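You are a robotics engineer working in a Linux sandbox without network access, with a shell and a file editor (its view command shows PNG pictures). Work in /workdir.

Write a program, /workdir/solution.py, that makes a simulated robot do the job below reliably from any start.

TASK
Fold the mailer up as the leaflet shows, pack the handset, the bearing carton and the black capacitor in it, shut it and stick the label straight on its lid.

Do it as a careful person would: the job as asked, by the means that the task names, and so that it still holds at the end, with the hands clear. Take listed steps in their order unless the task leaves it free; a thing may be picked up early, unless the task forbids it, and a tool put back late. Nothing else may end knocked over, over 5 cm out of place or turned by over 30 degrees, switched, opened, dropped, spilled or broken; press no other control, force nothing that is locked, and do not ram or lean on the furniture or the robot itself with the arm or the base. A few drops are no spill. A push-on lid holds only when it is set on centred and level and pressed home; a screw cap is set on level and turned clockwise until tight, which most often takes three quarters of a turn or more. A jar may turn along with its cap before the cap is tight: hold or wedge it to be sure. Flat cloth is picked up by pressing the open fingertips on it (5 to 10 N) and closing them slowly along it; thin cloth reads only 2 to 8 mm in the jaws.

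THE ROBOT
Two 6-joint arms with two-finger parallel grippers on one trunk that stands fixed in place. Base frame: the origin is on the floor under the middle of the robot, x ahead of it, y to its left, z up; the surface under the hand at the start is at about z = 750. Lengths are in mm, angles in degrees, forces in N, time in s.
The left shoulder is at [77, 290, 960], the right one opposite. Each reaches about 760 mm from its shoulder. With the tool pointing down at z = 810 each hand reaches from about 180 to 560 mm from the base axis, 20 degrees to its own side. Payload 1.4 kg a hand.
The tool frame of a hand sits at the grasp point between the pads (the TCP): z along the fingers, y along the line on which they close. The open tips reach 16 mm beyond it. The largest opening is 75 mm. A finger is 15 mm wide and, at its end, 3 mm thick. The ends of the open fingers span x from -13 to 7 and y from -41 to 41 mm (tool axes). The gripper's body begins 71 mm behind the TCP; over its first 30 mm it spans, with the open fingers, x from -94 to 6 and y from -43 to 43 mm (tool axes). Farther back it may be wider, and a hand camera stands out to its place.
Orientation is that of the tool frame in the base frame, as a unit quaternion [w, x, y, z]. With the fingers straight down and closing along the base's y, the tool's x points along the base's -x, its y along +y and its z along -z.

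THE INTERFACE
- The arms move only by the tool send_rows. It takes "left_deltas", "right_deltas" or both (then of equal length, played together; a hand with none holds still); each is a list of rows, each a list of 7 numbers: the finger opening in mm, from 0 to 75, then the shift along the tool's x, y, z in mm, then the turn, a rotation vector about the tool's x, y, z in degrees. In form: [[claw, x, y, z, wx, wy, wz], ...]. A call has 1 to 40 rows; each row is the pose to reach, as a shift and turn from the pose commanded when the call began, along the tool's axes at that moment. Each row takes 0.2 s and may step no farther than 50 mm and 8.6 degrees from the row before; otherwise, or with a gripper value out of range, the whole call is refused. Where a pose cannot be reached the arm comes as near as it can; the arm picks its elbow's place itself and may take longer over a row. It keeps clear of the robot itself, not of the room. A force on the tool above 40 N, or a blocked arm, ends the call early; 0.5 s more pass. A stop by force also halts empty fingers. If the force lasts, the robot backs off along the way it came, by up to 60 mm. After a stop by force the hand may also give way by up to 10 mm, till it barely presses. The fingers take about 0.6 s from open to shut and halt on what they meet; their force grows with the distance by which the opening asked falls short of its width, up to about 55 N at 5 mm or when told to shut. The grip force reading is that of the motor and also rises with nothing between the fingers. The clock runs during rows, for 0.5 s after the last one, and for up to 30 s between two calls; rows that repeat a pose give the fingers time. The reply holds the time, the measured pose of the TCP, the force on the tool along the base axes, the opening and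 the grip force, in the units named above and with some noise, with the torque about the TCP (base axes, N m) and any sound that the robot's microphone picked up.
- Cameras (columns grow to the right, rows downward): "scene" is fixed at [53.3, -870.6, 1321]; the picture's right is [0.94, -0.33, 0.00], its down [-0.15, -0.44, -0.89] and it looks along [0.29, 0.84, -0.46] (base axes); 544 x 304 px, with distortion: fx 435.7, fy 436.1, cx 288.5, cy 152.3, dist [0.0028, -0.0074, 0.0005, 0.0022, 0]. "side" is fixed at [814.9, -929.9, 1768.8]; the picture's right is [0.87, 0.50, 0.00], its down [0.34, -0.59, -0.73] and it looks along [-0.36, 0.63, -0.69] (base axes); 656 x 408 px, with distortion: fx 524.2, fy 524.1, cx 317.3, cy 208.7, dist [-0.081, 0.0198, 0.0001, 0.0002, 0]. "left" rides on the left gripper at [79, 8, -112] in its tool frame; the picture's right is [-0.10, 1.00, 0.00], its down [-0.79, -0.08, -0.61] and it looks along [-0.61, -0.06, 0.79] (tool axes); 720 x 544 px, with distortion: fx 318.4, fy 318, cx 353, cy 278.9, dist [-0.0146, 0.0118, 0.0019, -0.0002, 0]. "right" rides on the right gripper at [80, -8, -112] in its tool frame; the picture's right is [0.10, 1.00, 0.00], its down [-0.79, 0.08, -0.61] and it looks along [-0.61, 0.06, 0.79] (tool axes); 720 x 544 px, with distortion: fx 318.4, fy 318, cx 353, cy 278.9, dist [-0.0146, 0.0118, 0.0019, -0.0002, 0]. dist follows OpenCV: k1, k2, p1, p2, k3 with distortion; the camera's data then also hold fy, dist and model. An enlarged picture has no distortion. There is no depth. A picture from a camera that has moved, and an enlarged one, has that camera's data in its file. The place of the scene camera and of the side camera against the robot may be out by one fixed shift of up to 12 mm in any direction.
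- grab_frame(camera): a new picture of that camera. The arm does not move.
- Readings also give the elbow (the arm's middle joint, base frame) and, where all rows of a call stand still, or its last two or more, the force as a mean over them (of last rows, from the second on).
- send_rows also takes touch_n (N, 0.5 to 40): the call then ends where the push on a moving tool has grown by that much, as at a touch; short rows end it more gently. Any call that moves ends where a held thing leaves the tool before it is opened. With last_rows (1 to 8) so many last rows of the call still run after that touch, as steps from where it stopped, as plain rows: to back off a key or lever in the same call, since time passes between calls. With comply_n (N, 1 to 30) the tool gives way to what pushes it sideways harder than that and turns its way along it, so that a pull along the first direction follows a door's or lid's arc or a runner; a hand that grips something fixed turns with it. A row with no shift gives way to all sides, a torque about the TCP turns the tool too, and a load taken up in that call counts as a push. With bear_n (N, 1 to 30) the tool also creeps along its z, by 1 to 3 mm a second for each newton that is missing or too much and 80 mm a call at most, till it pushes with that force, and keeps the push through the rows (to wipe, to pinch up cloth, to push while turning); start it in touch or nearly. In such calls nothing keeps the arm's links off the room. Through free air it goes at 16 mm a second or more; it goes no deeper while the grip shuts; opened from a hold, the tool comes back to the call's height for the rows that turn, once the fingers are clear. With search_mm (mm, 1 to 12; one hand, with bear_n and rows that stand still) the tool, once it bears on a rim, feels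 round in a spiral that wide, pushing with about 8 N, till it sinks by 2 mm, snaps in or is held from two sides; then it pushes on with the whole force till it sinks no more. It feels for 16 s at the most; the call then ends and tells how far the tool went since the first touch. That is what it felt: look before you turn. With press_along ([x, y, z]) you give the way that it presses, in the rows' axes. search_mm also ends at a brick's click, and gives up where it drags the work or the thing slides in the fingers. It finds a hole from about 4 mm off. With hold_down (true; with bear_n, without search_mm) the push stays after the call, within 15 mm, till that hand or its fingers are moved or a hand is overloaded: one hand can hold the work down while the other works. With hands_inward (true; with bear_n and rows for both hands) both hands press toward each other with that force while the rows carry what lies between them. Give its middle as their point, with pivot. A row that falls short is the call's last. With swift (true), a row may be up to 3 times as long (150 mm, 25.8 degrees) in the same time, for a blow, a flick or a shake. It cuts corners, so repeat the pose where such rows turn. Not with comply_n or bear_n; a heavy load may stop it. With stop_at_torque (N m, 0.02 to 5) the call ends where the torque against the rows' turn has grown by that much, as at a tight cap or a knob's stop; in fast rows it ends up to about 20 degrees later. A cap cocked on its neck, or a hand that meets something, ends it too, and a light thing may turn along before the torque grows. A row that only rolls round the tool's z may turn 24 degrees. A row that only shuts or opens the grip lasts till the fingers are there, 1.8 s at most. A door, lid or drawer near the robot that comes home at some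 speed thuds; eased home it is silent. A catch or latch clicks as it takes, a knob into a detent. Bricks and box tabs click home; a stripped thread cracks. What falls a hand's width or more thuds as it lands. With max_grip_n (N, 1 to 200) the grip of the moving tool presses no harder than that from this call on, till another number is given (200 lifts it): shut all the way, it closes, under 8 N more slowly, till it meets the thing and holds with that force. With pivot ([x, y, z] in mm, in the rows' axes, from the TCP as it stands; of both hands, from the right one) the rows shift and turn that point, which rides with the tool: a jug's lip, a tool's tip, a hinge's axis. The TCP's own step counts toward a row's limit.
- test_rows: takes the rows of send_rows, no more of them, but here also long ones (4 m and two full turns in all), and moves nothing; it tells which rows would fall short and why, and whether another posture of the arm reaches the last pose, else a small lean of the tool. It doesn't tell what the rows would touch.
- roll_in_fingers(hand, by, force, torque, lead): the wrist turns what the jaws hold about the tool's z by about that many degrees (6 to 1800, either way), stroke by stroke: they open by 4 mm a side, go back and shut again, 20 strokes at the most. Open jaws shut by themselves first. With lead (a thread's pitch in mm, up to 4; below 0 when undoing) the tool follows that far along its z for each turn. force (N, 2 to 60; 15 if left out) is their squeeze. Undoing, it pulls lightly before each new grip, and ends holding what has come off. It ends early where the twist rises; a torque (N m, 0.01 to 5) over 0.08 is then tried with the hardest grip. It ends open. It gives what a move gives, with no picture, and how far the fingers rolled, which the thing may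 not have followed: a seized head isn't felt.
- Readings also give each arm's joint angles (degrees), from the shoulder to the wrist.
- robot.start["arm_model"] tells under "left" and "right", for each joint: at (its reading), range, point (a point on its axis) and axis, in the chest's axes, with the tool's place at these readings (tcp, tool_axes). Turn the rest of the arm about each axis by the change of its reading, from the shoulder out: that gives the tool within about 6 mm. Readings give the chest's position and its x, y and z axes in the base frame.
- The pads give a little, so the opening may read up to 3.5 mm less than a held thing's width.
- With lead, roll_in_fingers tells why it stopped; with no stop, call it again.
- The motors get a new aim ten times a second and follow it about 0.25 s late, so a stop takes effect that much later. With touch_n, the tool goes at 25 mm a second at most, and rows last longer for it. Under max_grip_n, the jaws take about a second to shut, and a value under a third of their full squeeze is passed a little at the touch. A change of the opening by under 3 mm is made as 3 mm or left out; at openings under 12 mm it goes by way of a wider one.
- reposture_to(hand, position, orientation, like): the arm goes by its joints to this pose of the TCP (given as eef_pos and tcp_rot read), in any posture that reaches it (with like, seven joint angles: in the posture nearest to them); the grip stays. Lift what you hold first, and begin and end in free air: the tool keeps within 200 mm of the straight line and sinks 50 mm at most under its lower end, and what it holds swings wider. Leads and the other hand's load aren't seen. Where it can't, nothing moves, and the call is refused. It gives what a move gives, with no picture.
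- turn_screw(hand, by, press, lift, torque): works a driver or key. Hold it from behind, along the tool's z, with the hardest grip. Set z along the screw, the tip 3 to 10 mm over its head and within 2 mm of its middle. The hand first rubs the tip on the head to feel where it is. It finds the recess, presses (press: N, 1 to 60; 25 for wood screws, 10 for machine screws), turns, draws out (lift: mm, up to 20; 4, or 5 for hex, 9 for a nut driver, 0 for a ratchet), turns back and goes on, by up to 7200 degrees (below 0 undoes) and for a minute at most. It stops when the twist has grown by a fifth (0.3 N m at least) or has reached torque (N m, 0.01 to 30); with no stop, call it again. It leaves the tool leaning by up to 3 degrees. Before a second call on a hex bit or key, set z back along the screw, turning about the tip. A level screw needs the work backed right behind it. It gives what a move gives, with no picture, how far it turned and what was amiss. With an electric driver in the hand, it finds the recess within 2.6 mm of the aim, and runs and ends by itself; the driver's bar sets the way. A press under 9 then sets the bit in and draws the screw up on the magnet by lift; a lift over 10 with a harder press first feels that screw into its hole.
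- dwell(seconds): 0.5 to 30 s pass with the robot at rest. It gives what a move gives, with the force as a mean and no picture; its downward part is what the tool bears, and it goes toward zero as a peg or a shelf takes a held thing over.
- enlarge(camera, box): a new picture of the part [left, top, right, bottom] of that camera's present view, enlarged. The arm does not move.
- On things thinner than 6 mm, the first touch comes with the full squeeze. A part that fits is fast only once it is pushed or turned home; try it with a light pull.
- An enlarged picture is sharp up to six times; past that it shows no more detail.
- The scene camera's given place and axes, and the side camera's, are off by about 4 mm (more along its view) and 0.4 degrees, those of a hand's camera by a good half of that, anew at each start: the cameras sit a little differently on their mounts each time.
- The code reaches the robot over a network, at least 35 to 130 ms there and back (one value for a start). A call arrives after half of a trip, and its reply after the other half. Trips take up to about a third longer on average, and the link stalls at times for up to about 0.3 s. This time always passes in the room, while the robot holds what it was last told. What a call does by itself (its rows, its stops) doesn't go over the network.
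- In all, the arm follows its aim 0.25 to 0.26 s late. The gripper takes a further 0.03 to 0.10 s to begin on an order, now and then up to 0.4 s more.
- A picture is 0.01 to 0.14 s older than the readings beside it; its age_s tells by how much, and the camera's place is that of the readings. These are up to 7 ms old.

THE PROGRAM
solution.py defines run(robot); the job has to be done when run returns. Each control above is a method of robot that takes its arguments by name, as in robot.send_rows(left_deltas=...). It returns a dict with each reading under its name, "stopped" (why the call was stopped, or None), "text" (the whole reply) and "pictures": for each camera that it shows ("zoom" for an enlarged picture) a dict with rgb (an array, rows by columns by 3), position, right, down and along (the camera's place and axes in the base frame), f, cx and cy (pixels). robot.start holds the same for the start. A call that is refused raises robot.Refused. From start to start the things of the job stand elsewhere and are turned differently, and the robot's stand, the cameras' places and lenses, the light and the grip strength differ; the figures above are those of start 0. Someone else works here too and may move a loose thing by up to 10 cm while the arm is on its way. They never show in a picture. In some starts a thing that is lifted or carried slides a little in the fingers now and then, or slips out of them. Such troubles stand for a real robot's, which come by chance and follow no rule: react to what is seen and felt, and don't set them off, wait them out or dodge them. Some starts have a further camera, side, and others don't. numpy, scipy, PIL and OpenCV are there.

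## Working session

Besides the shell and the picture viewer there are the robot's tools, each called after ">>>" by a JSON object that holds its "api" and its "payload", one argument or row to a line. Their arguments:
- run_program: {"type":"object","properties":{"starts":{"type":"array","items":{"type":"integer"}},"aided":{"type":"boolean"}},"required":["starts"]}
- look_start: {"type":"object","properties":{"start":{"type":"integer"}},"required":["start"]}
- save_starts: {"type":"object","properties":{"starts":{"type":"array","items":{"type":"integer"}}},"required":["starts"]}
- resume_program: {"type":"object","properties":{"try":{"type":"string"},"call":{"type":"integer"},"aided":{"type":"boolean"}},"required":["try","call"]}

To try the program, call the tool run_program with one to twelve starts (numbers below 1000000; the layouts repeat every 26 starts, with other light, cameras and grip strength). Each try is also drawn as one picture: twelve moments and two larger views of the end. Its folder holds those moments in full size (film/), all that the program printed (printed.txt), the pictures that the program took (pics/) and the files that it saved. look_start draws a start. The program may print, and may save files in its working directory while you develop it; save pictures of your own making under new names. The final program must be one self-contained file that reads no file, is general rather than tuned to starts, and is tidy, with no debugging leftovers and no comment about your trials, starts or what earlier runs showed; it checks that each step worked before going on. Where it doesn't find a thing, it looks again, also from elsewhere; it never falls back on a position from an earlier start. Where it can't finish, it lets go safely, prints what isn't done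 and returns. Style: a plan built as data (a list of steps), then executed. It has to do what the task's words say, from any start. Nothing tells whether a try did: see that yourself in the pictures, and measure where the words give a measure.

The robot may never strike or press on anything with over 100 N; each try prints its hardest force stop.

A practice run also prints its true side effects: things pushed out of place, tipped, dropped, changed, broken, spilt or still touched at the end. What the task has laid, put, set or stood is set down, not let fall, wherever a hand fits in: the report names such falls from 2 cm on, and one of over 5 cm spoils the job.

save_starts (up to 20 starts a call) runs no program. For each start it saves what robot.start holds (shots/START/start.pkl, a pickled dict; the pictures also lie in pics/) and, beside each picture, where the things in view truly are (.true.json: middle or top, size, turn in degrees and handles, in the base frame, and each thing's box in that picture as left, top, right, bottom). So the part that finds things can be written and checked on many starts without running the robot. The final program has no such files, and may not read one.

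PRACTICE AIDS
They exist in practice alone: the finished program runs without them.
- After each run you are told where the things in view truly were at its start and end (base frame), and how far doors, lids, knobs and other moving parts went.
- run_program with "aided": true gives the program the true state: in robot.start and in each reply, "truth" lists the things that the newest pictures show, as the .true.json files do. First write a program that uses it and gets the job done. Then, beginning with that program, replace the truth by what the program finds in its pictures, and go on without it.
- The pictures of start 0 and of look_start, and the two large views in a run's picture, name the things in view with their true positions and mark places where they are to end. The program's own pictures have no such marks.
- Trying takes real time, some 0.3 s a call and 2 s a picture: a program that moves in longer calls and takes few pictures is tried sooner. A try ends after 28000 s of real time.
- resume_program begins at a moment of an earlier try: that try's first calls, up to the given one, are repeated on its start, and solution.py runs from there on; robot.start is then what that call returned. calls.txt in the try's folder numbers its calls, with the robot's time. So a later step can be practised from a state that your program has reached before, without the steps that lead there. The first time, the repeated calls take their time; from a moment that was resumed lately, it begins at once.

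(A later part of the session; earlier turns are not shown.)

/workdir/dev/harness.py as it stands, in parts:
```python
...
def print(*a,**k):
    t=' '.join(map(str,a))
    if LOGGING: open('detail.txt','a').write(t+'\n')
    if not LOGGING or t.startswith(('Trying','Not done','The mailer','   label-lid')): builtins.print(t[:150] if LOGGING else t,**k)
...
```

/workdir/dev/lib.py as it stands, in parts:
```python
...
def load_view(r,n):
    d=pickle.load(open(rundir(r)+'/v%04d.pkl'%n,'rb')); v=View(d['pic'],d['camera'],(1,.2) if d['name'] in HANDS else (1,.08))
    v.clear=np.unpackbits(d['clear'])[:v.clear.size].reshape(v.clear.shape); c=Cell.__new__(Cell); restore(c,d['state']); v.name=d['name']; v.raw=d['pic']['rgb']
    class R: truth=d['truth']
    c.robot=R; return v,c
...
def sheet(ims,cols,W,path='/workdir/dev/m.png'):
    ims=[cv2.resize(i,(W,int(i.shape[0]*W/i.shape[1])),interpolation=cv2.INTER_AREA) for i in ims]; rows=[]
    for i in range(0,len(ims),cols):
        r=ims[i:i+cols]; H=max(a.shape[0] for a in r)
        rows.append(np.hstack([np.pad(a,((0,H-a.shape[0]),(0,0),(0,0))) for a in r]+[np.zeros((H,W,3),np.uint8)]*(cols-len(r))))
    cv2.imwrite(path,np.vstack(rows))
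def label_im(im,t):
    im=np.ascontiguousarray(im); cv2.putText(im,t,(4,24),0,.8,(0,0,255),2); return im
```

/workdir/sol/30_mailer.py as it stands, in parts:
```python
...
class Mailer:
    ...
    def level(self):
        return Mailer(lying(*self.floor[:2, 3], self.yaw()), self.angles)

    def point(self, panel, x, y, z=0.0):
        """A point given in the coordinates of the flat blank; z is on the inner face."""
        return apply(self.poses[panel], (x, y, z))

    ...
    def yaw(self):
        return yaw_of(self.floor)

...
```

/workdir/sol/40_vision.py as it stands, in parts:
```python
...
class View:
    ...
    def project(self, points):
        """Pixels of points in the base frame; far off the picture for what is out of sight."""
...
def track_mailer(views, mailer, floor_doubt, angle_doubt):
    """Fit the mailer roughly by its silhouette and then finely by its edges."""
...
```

View /tmp/a.png

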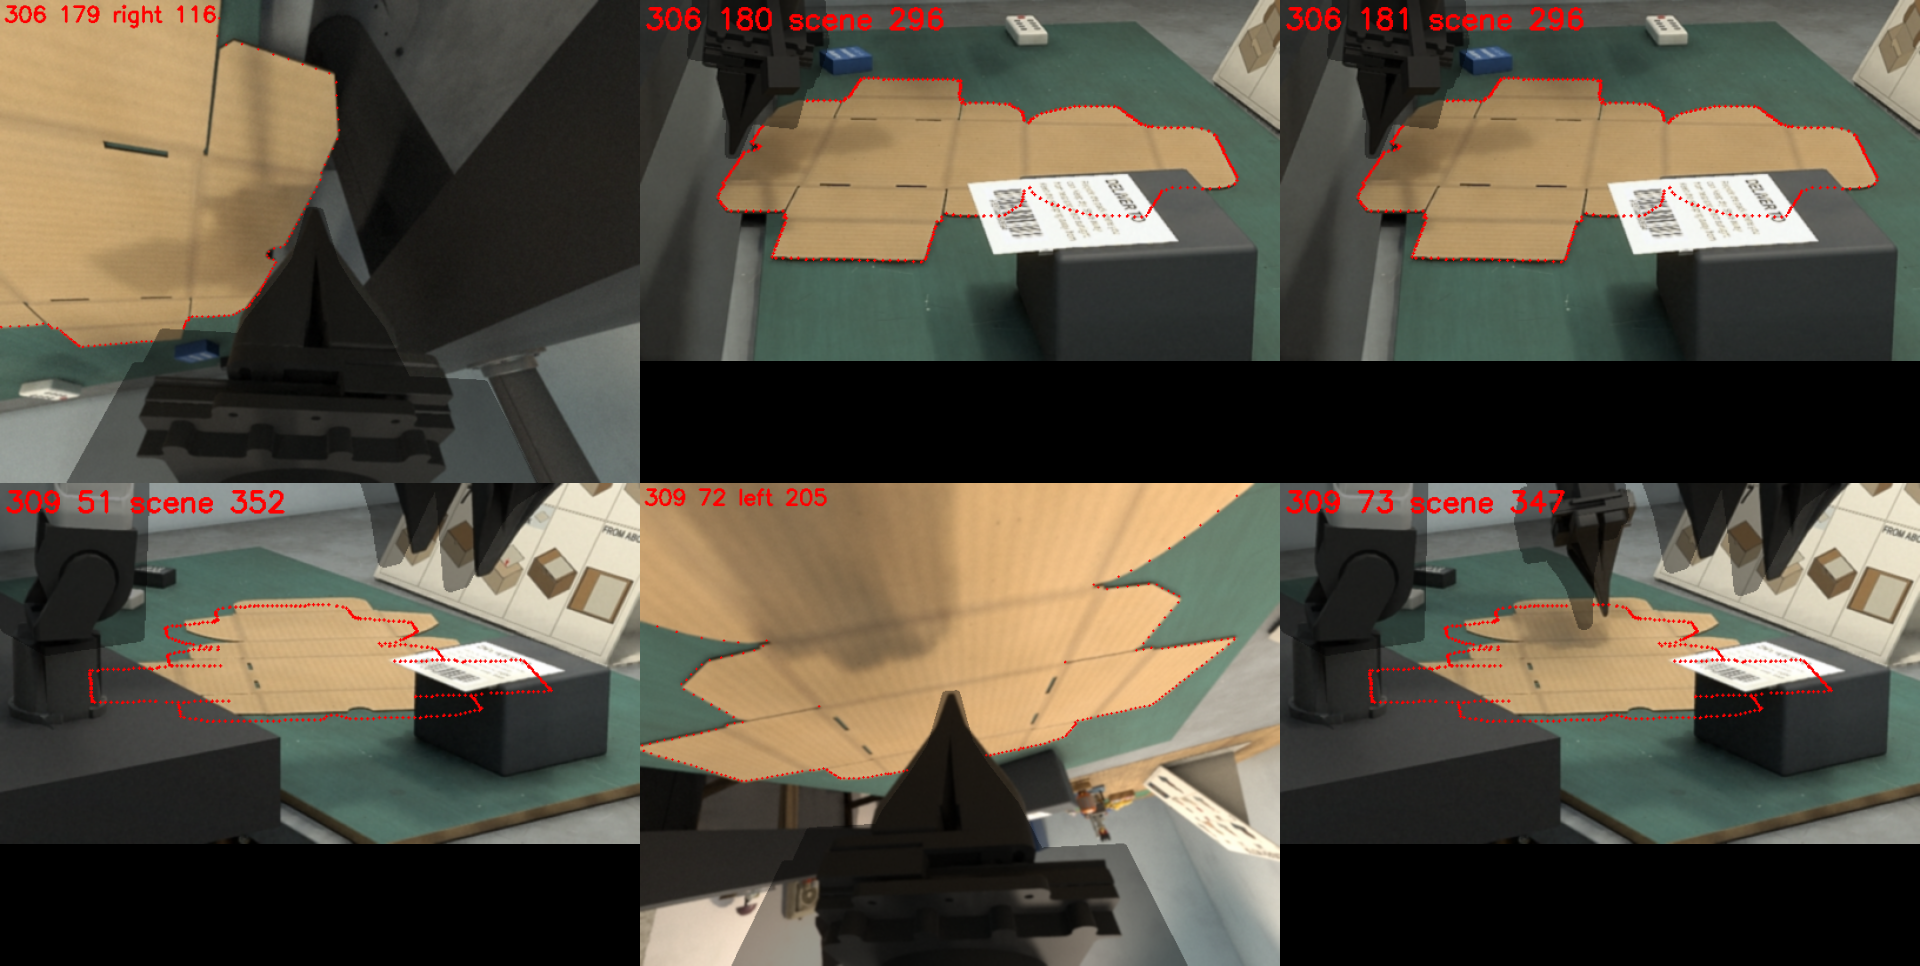

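```bash
cd /workdir && cat sol/30_mailer.py && python3 - <<'E'
exec(open('/workdir/dev/lib.py').read())
_fit=fit_mailer
def fit_mailer(views,m,*a,**k):
    print('  rough',m.floor[:3,3],round(m.yaw(),1)); return _fit(views,m,*a,**k)
for r,ns in (('087_start306',(179,180)),('087_start306',(179,)),('087_start306',(180,)),('087_start309',(72,)),('087_start323',(143,144)),('087_start323',(143,)),('087_start323',(144,))):
    L=[load_view(r,n) for n in ns]; c=L[0][1]; print(r,ns,'belief',c.mailer.floor[:3,3],round(c.mailer.yaw(),1))
    m,s=track_mailer([v for v,_ in L],c.mailer.level(),(10,10,.3,.2,.2,4),{}); print('  ->',m.floor[:3,3],round(m.yaw(),1),round(s,2))
    L=[load_view(r,n) for n in ns]
    m,s=_fit([v for v,_ in L],c.mailer.level(),(10,10,.3,.2,.2,4),{}); print('  direct ->',m.floor[:3,3],round(m.yaw(),1),round(s,2))
E
grep -n "def climb" -A22 sol/10_geometry.py
```

```text
# ---------------------------------------------------------------------------- the mailer's build

BOARD_Z = 762.0
CARD = 1.6
SIDES = {'left': 1, 'right': -1}


def mirrored(points):
    return [(x, -y) for x, y in points[::-1]]


def build_panels():
    """The flat blank, x toward the lid: name -> (parent, point on the crease, fold axis, outline)."""
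    notch = [(-118 + 10.5 * np.sin(a), -10.5 * np.cos(a)) for a in np.linspace(0, np.pi, 7)]
    corner = [(263 + 22 * np.sin(a), 51 + 22 * np.cos(a)) for a in np.linspace(0, np.pi / 2, 5)]
    ear = [(58, 83.3), (58.2, 131), (62.1, 135), (101, 135), (114.8, 110.6), (116.4, 83.3)]
    wing = [(121, 77.5), (121.7, 86.4), (125.6, 96), (131.3, 104.1), (139, 111.8), (152.5, 121.8),
            (166.7, 130.8), (204.8, 130.8), (223.3, 77.5)]
    panels = {
        'floor': (None, (0, 0), (0, 0), [(-56, -86), (-56, 86), (56, 86), (56, -86)]),
        'front': ('floor', (-56, 0), (0, 1), [(-56, 83.3), (-56, -83.3), (-118, -83.3)] + notch + [(-118, 83.3)]),
        'back': ('floor', (56, 0), (0, -1), [(56, -83.3), (56, 83.3), (118, 83.3), (118, -83.3)]),
        'lid': ('back', (118, 0), (0, -1), [(118, -77.5), (118, 77.5), (228.3, 77.5), (228.3, -77.5)]),
        'tuck': ('lid', (228.3, 0), (0, -1), [(228.3, -73), (228.3, 73)] + corner + mirrored(corner)),
    }
    for side, s in SIDES.items():
        for name, parent, crease, outline in (
                ('front ear', 'front', 83.3, [(-x, y) for x, y in ear[::-1]]),
                ('back ear', 'back', 83.3, ear),
                ('outer', 'floor', 86, [(-57, 86), (-57, 147.6), (57, 147.6), (57, 86)]),
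                ('top', side + ' outer', 147.8, [(-53.7, 147.8), (-53.7, 152.6), (53.7, 152.6), (53.7, 147.8)]),
                ('inner', side + ' top', 152.6, [(-53.7, 152.6), (-51, 212.6), (51, 212.6), (53.7, 152.6)]),
                ('wing', 'lid', 77.5, wing)):
            panels[f'{side} {name}'] = (parent, (0, s * crease), (s, 0), outline if s > 0 else mirrored(outline))
    return {name: (parent, np.array([*point, 0.0]), np.array([*axis, 0.0]), np.array(outline, float))
            for name, (parent, point, axis, outline) in panels.items()}


PANELS = build_panels()
OUTLINES = {name: np.c_[panel[3], np.zeros(len(panel[3]))] for name, panel in PANELS.items()}
CREASES = [name for name in PANELS if name != 'floor']


def lineage(name):
    """The creases between the floor and a panel."""
    return [] if name == 'floor' else lineage(PANELS[name][0]) + [name]


@lru_cache(maxsize=None)
def panel_edges(name):
    """Points along a panel's outline and the outward direction at each."""
    outline = PANELS[name][3]
    points, outward = [], []
    for a, b in zip(outline, np.roll(outline, -1, 0)):
        count = int(np.linalg.norm(b - a) / 5)
        if count:
            normal = unit((a[1] - b[1], b[0] - a[0]))
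            if inside(outline, ((a + b) / 2 + 0.3 * normal)[None])[0]:
                normal = -normal
            points += [(*(a + (b - a) * (k + 0.5) / count), 0) for k in range(count)]
            outward += [(*normal, 0)] * count
    return np.array(points), np.array(outward)


@lru_cache(maxsize=None)
def panel_cloud(name):
    outline = PANELS[name][3]
    low, high = outline.min(0), outline.max(0)
    grid = corners(np.arange(low[0] + 6, high[0], 11), np.arange(low[1] + 6, high[1], 11), (0,)).reshape(-1, 3)
    return np.vstack([OUTLINES[name], panel_edges(name)[0], grid[inside(outline, grid)]])


class Mailer:
    """Where the mailer's floor is and how far each crease is folded."""

    def __init__(self, floor, angles=None):
        self.floor = floor
        self.angles = {name: 0.0 for name in CREASES} | (angles or {})
        self.poses = {'floor': floor}
        for name in CREASES:
            parent, point, axis, _ = PANELS[name]
            self.poses[name] = self.poses[parent] @ about(point, turn(axis * self.angles[name]))

    def folded(self, angles):
        return Mailer(self.floor, self.angles | angles)

    def moved(self, motion):
        return Mailer(motion @ self.floor, self.angles)

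    def level(self):
        return Mailer(lying(*self.floor[:2, 3], self.yaw()), self.angles)

    def point(self, panel, x, y, z=0.0):
        """A point given in the coordinates of the flat blank; z is on the inner face."""
        return apply(self.poses[panel], (x, y, z))

    def hinge(self, name):
        _, point, axis, _ = PANELS[name]
        return apply(self.poses[name], point), self.poses[name][:3, :3] @ axis

    def yaw(self):
        return yaw_of(self.floor)

    def cloud(self, without=()):
        clouds = [apply(T, panel_cloud(name)) for name, T in self.poses.items() if name not in without]
        return np.vstack([NOTHING] + clouds)

    def hits(self, eye, points):
        """How far along each sight line, as a share of the way to its point, each panel is met."""
        shares = np.full((len(PANELS), len(points)), np.inf)
        for k, (name, T) in enumerate(self.poses.items()):
            start, ends = apply(inv(T), eye), apply(inv(T), points)
            share = start[2] / (start[2] - ends[:, 2] + 1e-9)
            met = inside(PANELS[name][3], start + share[:, None] * (ends - start)) & (share > 0)
            shares[k, met] = share[met]
        return shares


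def lying(x, y, yaw):
    return pose((x, y, BOARD_Z + CARD / 2), rz(yaw))
087_start306 (179, 180) belief [ 335.5 -139.4  762.8] -10.7
  rough [330.5 -64.4 762.8] -19.7
  -> [328.2 -64.1 762.7] -19.6 0.11
  direct -> [ 335.1 -138.7  762.7] -10.7 0.84
087_start306 (179,) belief [ 335.5 -139.4  762.8] -10.7
  rough [338.  -66.9 762.8] -22.7
  -> [349.3 -75.  762.8] -28.1 0.08
  direct -> [ 335.3 -139.4  762.8] -10.7 0.97
087_start306 (180,) belief [ 335.5 -139.4  762.8] -10.7
  rough [ 333.  -136.9  762.8] -9.7
  -> [ 334.9 -137.4  762.8] -10.7 0.8
  direct -> [ 335.  -137.4  762.8] -10.7 0.8
087_start309 (72,) belief [454.  -63.7 762.8] 64.7
  rough [ 414.  -158.7  762.8] 69.7
  -> [ 409.6 -155.5  762.7] 67.0 0.06
  direct -> [454.6 -64.  762.8] 64.6 0.93
087_start323 (143, 144) belief [293.   59.1 762.8] -11.2
  rough [298.  124.1 762.8] -27.2
  -> [298.3 124.6 762.8] -29.3 0.11
  direct -> [291.7  59.8 762.8] -11.2 0.79
087_start323 (143,) belief [293.   59.1 762.8] -11.2
  rough [280.5 134.1 762.8] -19.2
  -> [255.7 145.7 762.8] -11.8 0.08
  direct -> [290.6  60.3 762.8] -11.0 0.25
087_start323 (144,) belief [293.   59.1 762.8] -11.2
  rough [293.   61.6 762.8] -11.2
  -> [293.   59.7 762.8] -11.2 0.77
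  direct -> [293.   59.6 762.8] -11.2 0.77
141:def climb(score, start, steps, halvings):
142-    """Pattern search for the highest score."""
143-    best, steps = np.array(start, float), np.array(steps, float)
144-    top = score(best)
145-    for _ in range(halvings):
146-        for _ in range(8):
147-            before = top
148-            for step in np.vstack([np.diag(steps), -np.diag(steps)]):
149-                value = score(best + step)
150-                if value > top:
151-                    best, top = best + step, value
152-            if top == before:
153-                break
154-        steps = steps / 2
155-    return best, top
```

```bash
cd /workdir && python3 - <<'E'
exec(open('/workdir/dev/lib.py').read())
ims=[]
for r,ns in (('087_start300',(446,449,485,608)),('087_start303',(490,493))):
    for n in ns:
        v,c=load_view(r,n); p=v.project(c.mailer.point('floor',0,80,25)[None])[0].astype(int)
        im=np.pad(v.raw[:,:,::-1],((200,200),(200,200),(0,0)))[p[1]+200-90:p[1]+200+90,p[0]+200-120:p[0]+200+120]
        ims.append(label_im(cv2.resize(im,(640,480),interpolation=cv2.INTER_CUBIC),'%s %d %s'%(r[-3:],n,v.name)))
sheet(ims,3,640,'/tmp/a.png')
E
for d in runs/07*_start* runs/08*_start*; do [ -f $d/detail.txt ] && echo "$(basename $d) $(grep -E 'slid\]' $d/detail.txt | sed -E 's/.* ([LR]T 90\/[0-9?]+) .*/\1/' | tr '\n' ' ')"; done | awk 'NF>1' | awk '{print NF, $0}' | sort -n | tail -22 | cut -c1-200
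```

```text
5 082_start22 LT 90/88 RT 90/88 
5 082_start28 LT 90/88 RT 90/89 
5 082_start29 LT 90/88 RT 90/88 
5 082_start32 LT 90/89 RT 90/88 
5 082_start33 LT 90/88 RT 90/88 
5 082_start49 LT 90/88 RT 90/88 
5 082_start50 LT 90/89 RT 90/89 
5 087_start303 LT 90/88 RT 90/88 
5 087_start313 LT 90/88 RT 90/88 
5 087_start317 LT 90/89 RT 90/88 
5 087_start320 LT 90/88 RT 90/88 
7 081_start0 LT 90/87 LT 90/88 RT 90/88 
7 081_start13 LT 90/87 LT 90/88 RT 90/88 
7 081_start21 LT 90/86 LT 90/88 RT 90/88 
9 080_start18 LT 90/30 LT 90/53 LT 90/56 LT 90/58 
9 081_start10 LT 90/69 LT 90/69 LT 90/68 LT 90/71 
9 081_start19 LT 90/72 LT 90/72 LT 90/69 LT 90/71 
9 081_start22 LT 90/69 LT 90/71 LT 90/70 LT 90/75 
9 082_start10 LT 90/80 LT 90/88 LT 90/88 RT 90/88 
15 080_start10 LT 90/75 LT 90/76 LT 90/74 LT 90/76 LT 90/39 LT 90/22 LT 90/13 
17 080_start2 LT 90/22 LT 90/26 LT 90/24 LT 90/36 LT 90/39 LT 90/26 LT 90/26 LT 90/26 
25 087_start300 LT 90/71 LT 90/71 LT 90/66 LT 90/73 LT 90/68 LT 90/71 LT 90/68 LT 90/78 RT 90/80 RT 90/85 RT 90/86 RT 90/88 
```

View /tmp/a.png

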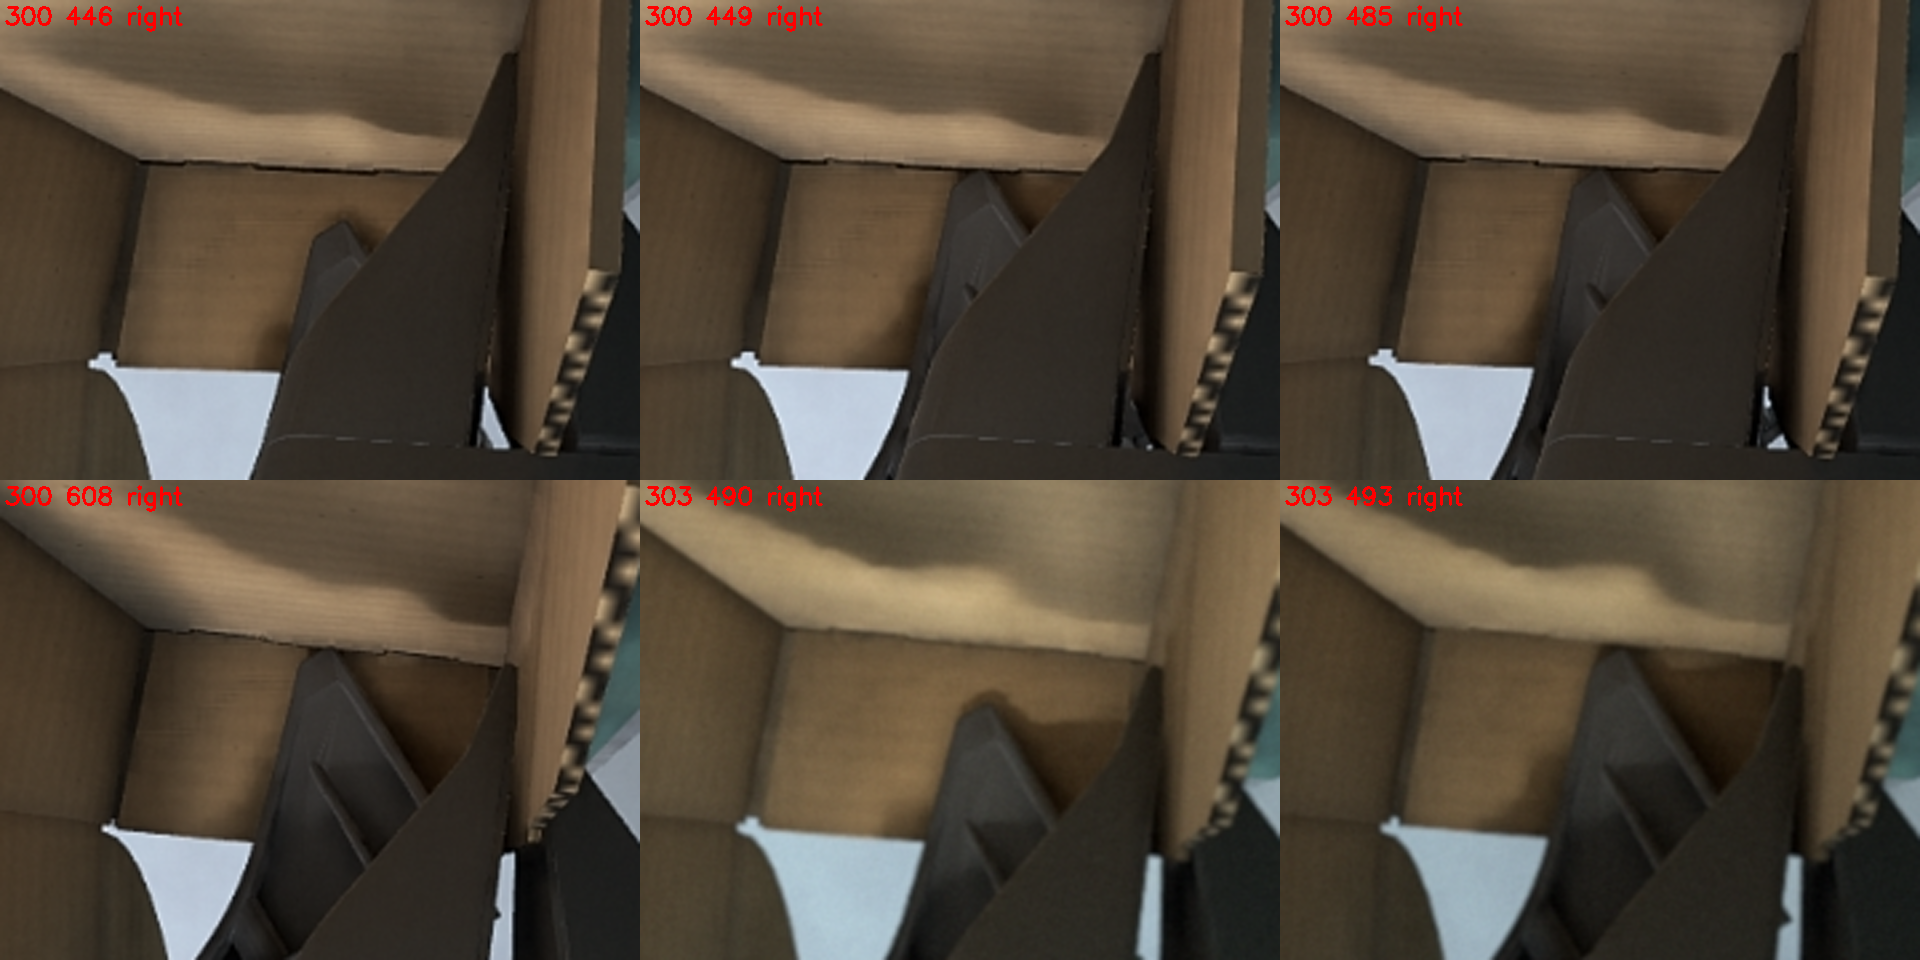

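```bash
cd /workdir && grep -l "seat_tabs\|for force in" dev/*.py; for f in $(grep -l "seat_tabs\|for force in" dev/e*.py dev/pr*.py dev/probe*.py 2>/dev/null); do echo "#### $f"; grep -n -B2 -A22 "def seat_tabs\|for force in" $f | cut -c1-200 | head -70; done | head -230; for r in 081_start10 081_start19 082_start10 082_start19; do echo "== $r"; grep -A14 "def seat_tabs" runs/$r/solution.py | grep -v snap | head -14 | cut -c1-150; break; done
```

```text
dev/e1.py
dev/e25.py
#### dev/e1.py
109-""","""    squeeze(cell, hand)
110-""")
111:sub("""    for squeeze in (7, 10, 7, 12):""","""    for force in (7, 10, 7, 12):""")
112-sub("-1.8 * squeeze * UP, 15, wait=0.6, max_grip_n=squeeze)","-1.8 * force * UP, 15, wait=0.6, max_grip_n=force)")
113-sub("[(raise_back_wall,)])","[(retake_wing,), (raise_back_wall,)])")
114-sub("""    cell.look([hand], {'front': 3})""","""    cell.look(HANDS, {'front': 3}, (4, 4, 0.3, 0.2, 0.2, 2.5))""")
115-# places
116-sub("""    return 425, max(0, cell.label[1, 3] + 310), 0""","""    return 425, max(np.clip(cell.end - 380, -50, 0), cell.label[1, 3] + 310), 0""")
117-sub("""    return 425, max(0, cell.label[1, 3] + 390), 0""","""    return 425, max(work_place(cell)[1], cell.label[1, 3] + 390), 0""")
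118-sub("""    places = [pose((x, y, BOARD_Z), rz(yaw)) for x, y, yaw in product(range(330, 481, 30), range(180, 481, 30), (60, 90, 120))]
119-    room = lambda T: min(things.query(footprint(name, T)[:, :2])[0].min(), T[0, 3] - cell.edge - 20, 55)
120-    for place in sorted(places, key=lambda T: abs(T[:2, 3] - (410, 300)).sum() / 20 - room(T))[:25]:""",
121-"""    places = [pose((x, y, BOARD_Z), rz(yaw)) for x, y, yaw in product(range(270, 511, 20), range(100, 481, 20), range(0, 180, 30))]
122-
123-    def cost(T):
124-        points = footprint(name, T)[:, :2]
125-        room = min(things.query(points)[0].min(), 15 + min(points[:, 0].min() - cell.edge, cell.end - points[:, 1].max()), 50)
126-        return abs(T[:2, 3] - (410, 300)).sum() / 20 + abs(yaw_of(T) - 90) / 10 - room if room > 20 else np.inf
127-
128-    for place in sorted((T for T in places if cost(T) < np.inf), key=cost)[:60]:""")
129-# items in the box
130-sub("""    middle = cell.mailer.point('floor', 0, 0, CARD / 2)
131-    cell.travel('left', cell.vantage('left', middle, 260, heading=cell.mailer.yaw(), lean=10))
132-    if not spot_item(cell, name, [cell.view('left')], around(middle, 80), middle[2]):
133-        raise Trouble(f'the {name} is not in the box')
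#### dev/e25.py
== 081_start10
def seat_tabs(cell, hand, T):
    """Squeeze the rolled wall shut and slide the fingers down it till both tabs click into the floor."""
    wanted = cell.clicks + 2
    for force in (7, 10, 7, 12):
        cell.arms[hand].opening = 0
        insist(cell, hand, T, ZERO, 20, wait=1.2, max_grip_n=15)
        T = T @ pose((0, -cell.miss(hand) @ T[:3, 1], 0))
        insist(cell, hand, raised(T, -14), -1.8 * force * UP, 15, wait=0.6, max_grip_n=force)
        cell.glide(hand, [cell.arms[hand].tool()], ZERO)
        if cell.clicks >= wanted:
            return
        cell.grip(hand, 16)
        cell.glide(hand, [raised(T, 4)])
```

```bash
cd /workdir && for r in 081_start10 081_start22 082_start10 082_start22 082_start19; do echo "== $r"; grep -A1 -E "squeezed|slid\]|SOUND" runs/$r/detail.txt | grep -v "^--" | cut -c1-250 | sed -E 's/M \[[^]]*\] yaw [-0-9.]+ //; s/front .* (L|R)O /\1O /' | head -17; done; echo; grep -A1 -E "squeezed|slid\]|SOUND" runs/087_start300/detail.txt | grep -v "^--" | cut -c1-350 | sed -E 's/M \[[^]]*\] yaw [-0-9.]+ //; s/front .* (R)O /\1O /' | tail -17; cat sol/20_arm.py | sed -n '1,216p' | grep -n -A14 "^FINGER"
```

```text
== 081_start10
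   [544 t486 squeezed] (true [427.7 -25.3 763. ] -1 tilt 0) LO 90/90 LT 90/68 LI 90/112
   [544 ] l tip(m) [-1.6 83.8 23.1] miss [ 1.5 -0.2  3.9] F [ 1.2 -1.7 -2.2] w 6.1
   [547 t492 slid] (true [427.7 -25.3 763. ] -1 tilt 0) LO 90/90 LT 90/69 LI 90/111
   [547 ] l tip(m) [-0.9 84.1  5.3] miss [ 1.  -0.3  7.8] F [-2.1  0.7 11.2] w 6.1
   [556 t500 squeezed] (true [427.7 -25.3 763. ] -1 tilt 0) LO 90/90 LT 90/65 LI 90/115
   [556 ] l tip(m) [-0.2 83.4 29. ] miss [ 0.   0.4 -1.9] F [0.  0.3 2.2] w 6.1
   [559 t507 slid] (true [427.7 -25.3 763. ] -1 tilt 0) LO 90/90 LT 90/69 LI 90/111
   [559 ] l tip(m) [ 2.1 84.7  5. ] miss [-2.1 -1.3  8.1] F [-3.   1.6 15.1] w 6.1
   [568 t515 squeezed] (true [427.7 -25.3 763. ] -1 tilt 0) LO 90/90 LT 90/64 LI 90/116
   [568 ] l tip(m) [-0.6 83.2 29.1] miss [ 0.4  0.2 -2.1] F [-0.9  0.4  3.9] w 5.7
   [571 t520 slid] (true [427.7 -25.3 763. ] -1 tilt 0) LO 90/90 LT 90/68 LI 90/112
   [571 ] l tip(m) [ 1.1 84.   5.6] miss [-1.1 -0.7  7.5] F [ 0.9 -0.3 10.6] w 6.1
   [580 t528 squeezed] (true [427.7 -25.3 763. ] -1 tilt 0) LO 90/90 LT 90/62 LI 90/117
   [580 ] l tip(m) [-1.3 81.9 28. ] miss [ 1.2  1.3 -1. ] F [0.2 0.7 3.3] w 5.7
   [583 t536 slid] (true [427.7 -25.3 763. ] -1 tilt 0) LO 90/90 LT 90/71 LI 90/109
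   [583 ] l tip(m) [ 1.  84.6  4.3] miss [-1.  -2.6  8.7] F [-0.1  0.7 20.8] w 6.1
== 081_start22
   [512 t452 squeezed] (true [445.3   0.8 763. ] -0 tilt 0) LO 90/90 LT 90/67 LI 90/113
   [512 ] l tip(m) [-1.9 84.  22.7] miss [ 1.8 -0.4  4.4] F [ 1.5 -2.7 -1.7] w 6.0
   [515 t458 slid] (true [445.3   0.8 763. ] -0 tilt 0) LO 90/90 LT 90/69 LI 90/111
   [515 ] l tip(m) [-0.8 83.9  5.6] miss [0.8 0.3 7.5] F [-1.8 -0.1 11. ] w 6.2
   [524 t466 squeezed] (true [445.3   0.8 763. ] -0 tilt 0) LO 90/90 LT 90/65 LI 90/115
   [524 ] l tip(m) [-1.6 83.8 27.9] miss [ 1.5  0.2 -0.8] F [-1.5  0.4  2.1] w 6.0
   [527 t473 slid] (true [446.3   0.8 763. ] -0 tilt 0) LO 90/90 LT 90/71 LI 90/109
   [527 ] l tip(m) [ 0.7 83.7  6.6] miss [-0.8  0.2  6.5] F [-3.2  0.7 17.3] w 6.2
   [536 t481 squeezed] (true [446.3   0.8 763. ] -0 tilt 0) LO 90/90 LT 90/65 LI 90/115
   [536 ] l tip(m) [-1.2 83.5 26.8] miss [1.1 0.3 0.2] F [-1.9  1.3  3.1] w 6.0
   [539 t486 slid] (true [446.3   0.8 763. ] -0 tilt 0) LO 90/90 LT 90/70 LI 90/110
   [539 ] l tip(m) [ 0.7 83.5  6.1] miss [-0.8  0.1  7. ] F [-1.5  1.5 10.6] w 6.2
   [548 t494 squeezed] (true [446.3   0.8 763. ] -0 tilt 0) LO 90/90 LT 90/64 LI 90/116
   [548 ] l tip(m) [-1.  83.1 27.7] miss [ 0.9  0.4 -0.6] F [-1.5  1.1  3.1] w 6.0
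   [551 t503 slid] (true [446.3   0.8 763. ] -0 tilt 0) LO 90/90 LT 90/75 LI 90/106
   [551 ] l tip(m) [ 0.3 84.3  2.3] miss [-0.3 -1.  10.8] F [-3.3  1.  18.3] w 6.2
== 082_start10
   [482 t440 squeezed] (true [426.1 -32.3 763. ] 2 tilt 0) LO 90/90 LT 90/71 LI 90/109 LW 3/2
   [482 ] l tip(m) [-1.1 83.5 23.4] miss [1.  0.1 3.6] F [ 0.4 -1.8 -2. ] w 6.1
   [485 t446 slid] (true [426.1 -32.3 763. ] 2 tilt 0) LO 90/90 LT 90/80 LI 90/101 LW 3/2
   [485 ] l tip(m) [ 0.3 83.8  5.7] miss [-0.2 -0.2  7.3] F [-1.3 -0.5 11.9] w 6.5
   [494 t454 squeezed] (true [426.1 -32.3 763. ] 2 tilt 0) LO 90/90 LT 90/80 LI 90/100 LW 3/2
   [494 ] l tip(m) [-0.1 83.  29.9] miss [-0.1  0.6 -2.9] F [-0.6  0.4  5. ] w 6.5
   [497 t461 slid] (true [426.1 -32.3 763. ] 2 tilt 0) LO 90/90 LT 90/88 LI 90/93 LW 3/2
   [497 ] l tip(m) [ 1.6 84.6  4.8] miss [-1.4 -1.6  8.3] F [-2.8  0.9 16. ] w 6.1
   [506 t469 squeezed] (true [426.1 -32.3 763. ] 2 tilt 0) LO 90/90 LT 90/87 LI 90/94 LW 3/2
   [506 ] l tip(m) [-0.5 83.5 29.4] miss [ 0.3 -0.5 -2.4] F [-2.5  0.9  2.3] w 6.5
   SOUND 508 heard click, click
   [509 t474 slid] (true [426.1 -32.3 763. ] 2 tilt 0) LO 90/90 LT 90/88 LI 90/92 LW 3/2
   [509 ] l tip(m) [ 2.2 83.9  8.8] miss [-2.1 -0.5  4.3] F [-0.6 -0.1 11.1] w 6.5
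   [666 t599 squeezed] (true [428.  -20.3 763. ] 0 tilt 0) RO 90/90 RT 90/76 RI 90/104
   [666 ] r tip(m) [ -1.5 -83.3  24.9] miss [ 1.4 -0.3  2.2] F [ 0.4  1.4 -1.4] w 6.1
   SOUND 668 heard click, click
   [669 t605 slid] (true [428.  -20.3 763. ] 0 tilt 0) RO 90/90 RT 90/88 RI 90/92
== 082_start22
   [433 t403 squeezed] (true [443.8   0.7 763. ] 1 tilt 0) LO 90/90 LT 90/77 LI 90/104
   [433 ] l tip(m) [-1.8 84.6 24.2] miss [ 1.7 -1.   2.9] F [-0.8 -0.5 -1.7] w 6.2
   SOUND 435 heard click, click
   [436 t410 slid] (true [443.8   0.7 763. ] 1 tilt 0) LO 90/90 LT 90/88 LI 90/92
   [436 ] l tip(m) [-0.1 84.3  8.6] miss [0.1 0.4 4.5] F [-2.1  0.9 11.9] w 6.2
   [593 t532 squeezed] (true [436.9  76.7 763. ] -0 tilt 0) RO 90/90 RT 90/77 RI 90/103
   [593 ] r tip(m) [ -1.3 -83.5  24.1] miss [ 1.2 -0.1  2.9] F [ 1.   1.2 -1.3] w 6.0
   SOUND 595 heard click, click
   [596 t539 slid] (true [436.9  76.7 763. ] -0 tilt 0) RO 90/90 RT 90/88 RI 90/92
   [596 ] r tip(m) [  0.5 -83.9   5.4] miss [-0.5  0.4  7.6] F [-1.  -1.1 10. ] w 6.2
== 082_start19
   [525 t470 squeezed] (true [424.6 -32.1 763. ] -0 tilt 0) LO 90/90 LT 90/74 LI 90/106
   [525 ] l tip(m) [-1.6 85.4 25.3] miss [ 1.4 -1.9  1.8] F [ 0.8 -1.1 -0.9] w 6.1
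   SOUND 527 heard click, click
   [528 t476 slid] (true [425.6 -32.1 763. ] -0 tilt 0) LO 90/90 LT 90/88 LI 90/92
   [528 ] l tip(m) [-0.2 84.9  8.2] miss [0.3 0.6 4.8] F [-1.1  0.5 11.5] w 6.3
   [673 t588 squeezed] (true [425.6 -32.1 763. ] 1 tilt 0) RO 90/90 RT 90/77 RI 90/103
   [673 ] r tip(m) [ -2.  -83.1  24.6] miss [ 1.9 -0.5  2.5] F [-0.4  0.5 -0.5] w 6.1
   SOUND 675 heard click, click
   [676 t595 slid] (true [425.6 -32.1 763. ] 1 tilt 0) RO 90/90 RT 90/88 RI 90/92
   [676 ] r tip(m) [ -0.7 -82.1   4.5] miss [ 0.7 -0.9  8.5] F [-0.7  0.7  7.9] w 6.3

   [890 t809 squeezed] (true [427.3  80.9 763. ] 2 tilt 0) RO 90/90 RT 90/73 RI 90/107
   [890 ] r tip(m) [ -1.8 -81.8  25.4] miss [ 1.8 -1.7  1.6] F [-0.7  2.2 -1.7] w 6.0
   [893 t816 slid] (true [428.3  80.9 763. ] 2 tilt 0) RO 90/90 RT 90/80 RI 90/100
   [893 ] r tip(m) [ -1.2 -81.7   6.2] miss [ 1.2 -0.   6.8] F [-0.9 -1.1 11.4] w 6.2
   [902 t824 squeezed] (true [428.3  80.9 763. ] 2 tilt 0) RO 90/90 RT 90/80 RI 90/101
   [902 ] r tip(m) [ -1.  -81.2  28.8] miss [ 0.8 -0.6 -1.8] F [0.4 1.2 2.3] w 6.2
   [905 t831 slid] (true [428.3  81.9 763. ] 2 tilt 0) RO 90/90 RT 90/85 RI 90/95
   [905 ] r tip(m) [ -0.3 -81.7   4.6] miss [0.4 0.5 8.4] F [-1.4 -0.4 16. ] w 6.2
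   [914 t840 squeezed] (true [428.3  80.9 763. ] 2 tilt 0) RO 90/90 RT 90/83 RI 90/97
   [914 ] r tip(m) [ -0.6 -81.3  29.4] miss [ 0.5  0.1 -2.4] F [0.8 1.5 2.9] w 6.2
   [917 t846 slid] (true [429.3  81.9 763. ] 2 tilt 0) RO 90/90 RT 90/86 RI 90/95
   [917 ] r tip(m) [  1.  -81.5   6.9] miss [-1.   0.2  6.1] F [-0.9  0.2  9.6] w 6.2
   [926 t854 squeezed] (true [429.3  81.9 763. ] 2 tilt 0) RO 90/90 RT 90/84 RI 90/96
   [926 ] r tip(m) [ -2.1 -81.   27.8] miss [ 2.  -0.3 -0.8] F [-0.8 -0.8  2.4] w 6.2
   SOUND 928 heard click, click
   [929 t862 slid] (true [429.3  81.9 763. ] 2 tilt 0) RO 90/90 RT 90/88 RI 90/93
   [929 ] r tip(m) [ -0.8 -82.2   4.9] miss [0.8 1.3 8.1] F [-2.5 -2.1 20.8] w 6.2
13:FINGER = ((0, 12.6, 3), (40, 43, 8), (53, 53, 13), (71, 99, 21), (87, 99, 25))   # height, width, thickness
14-
15-
16-def link_frames(hand, q):
17-    """Frames of the turret, upper arm, forearm, wrist link, roll motor and tool."""
18-    s = SIGN[hand]
19-    turret = pose((60, 300 * s, 960), rz(-s * q[0]))
20-    upper = turret @ pose((20, 0, 0), ry(q[1]))
21-    fore = upper @ pose((0, 0, 264), ry(q[2] - 90))
22-    wrist = fore @ pose((245, 0, 60), ry(q[3] - 90))
23-    motor = wrist @ pose((0, 0, -74), rx(s * (q[4] - 90)))
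24-    tool = motor @ pose(rotation=rz(s * q[5])) @ pose((-44, 0, -166.3), DOWN)
25-    return turret, upper, fore, wrist, motor, tool
26-
27-
```

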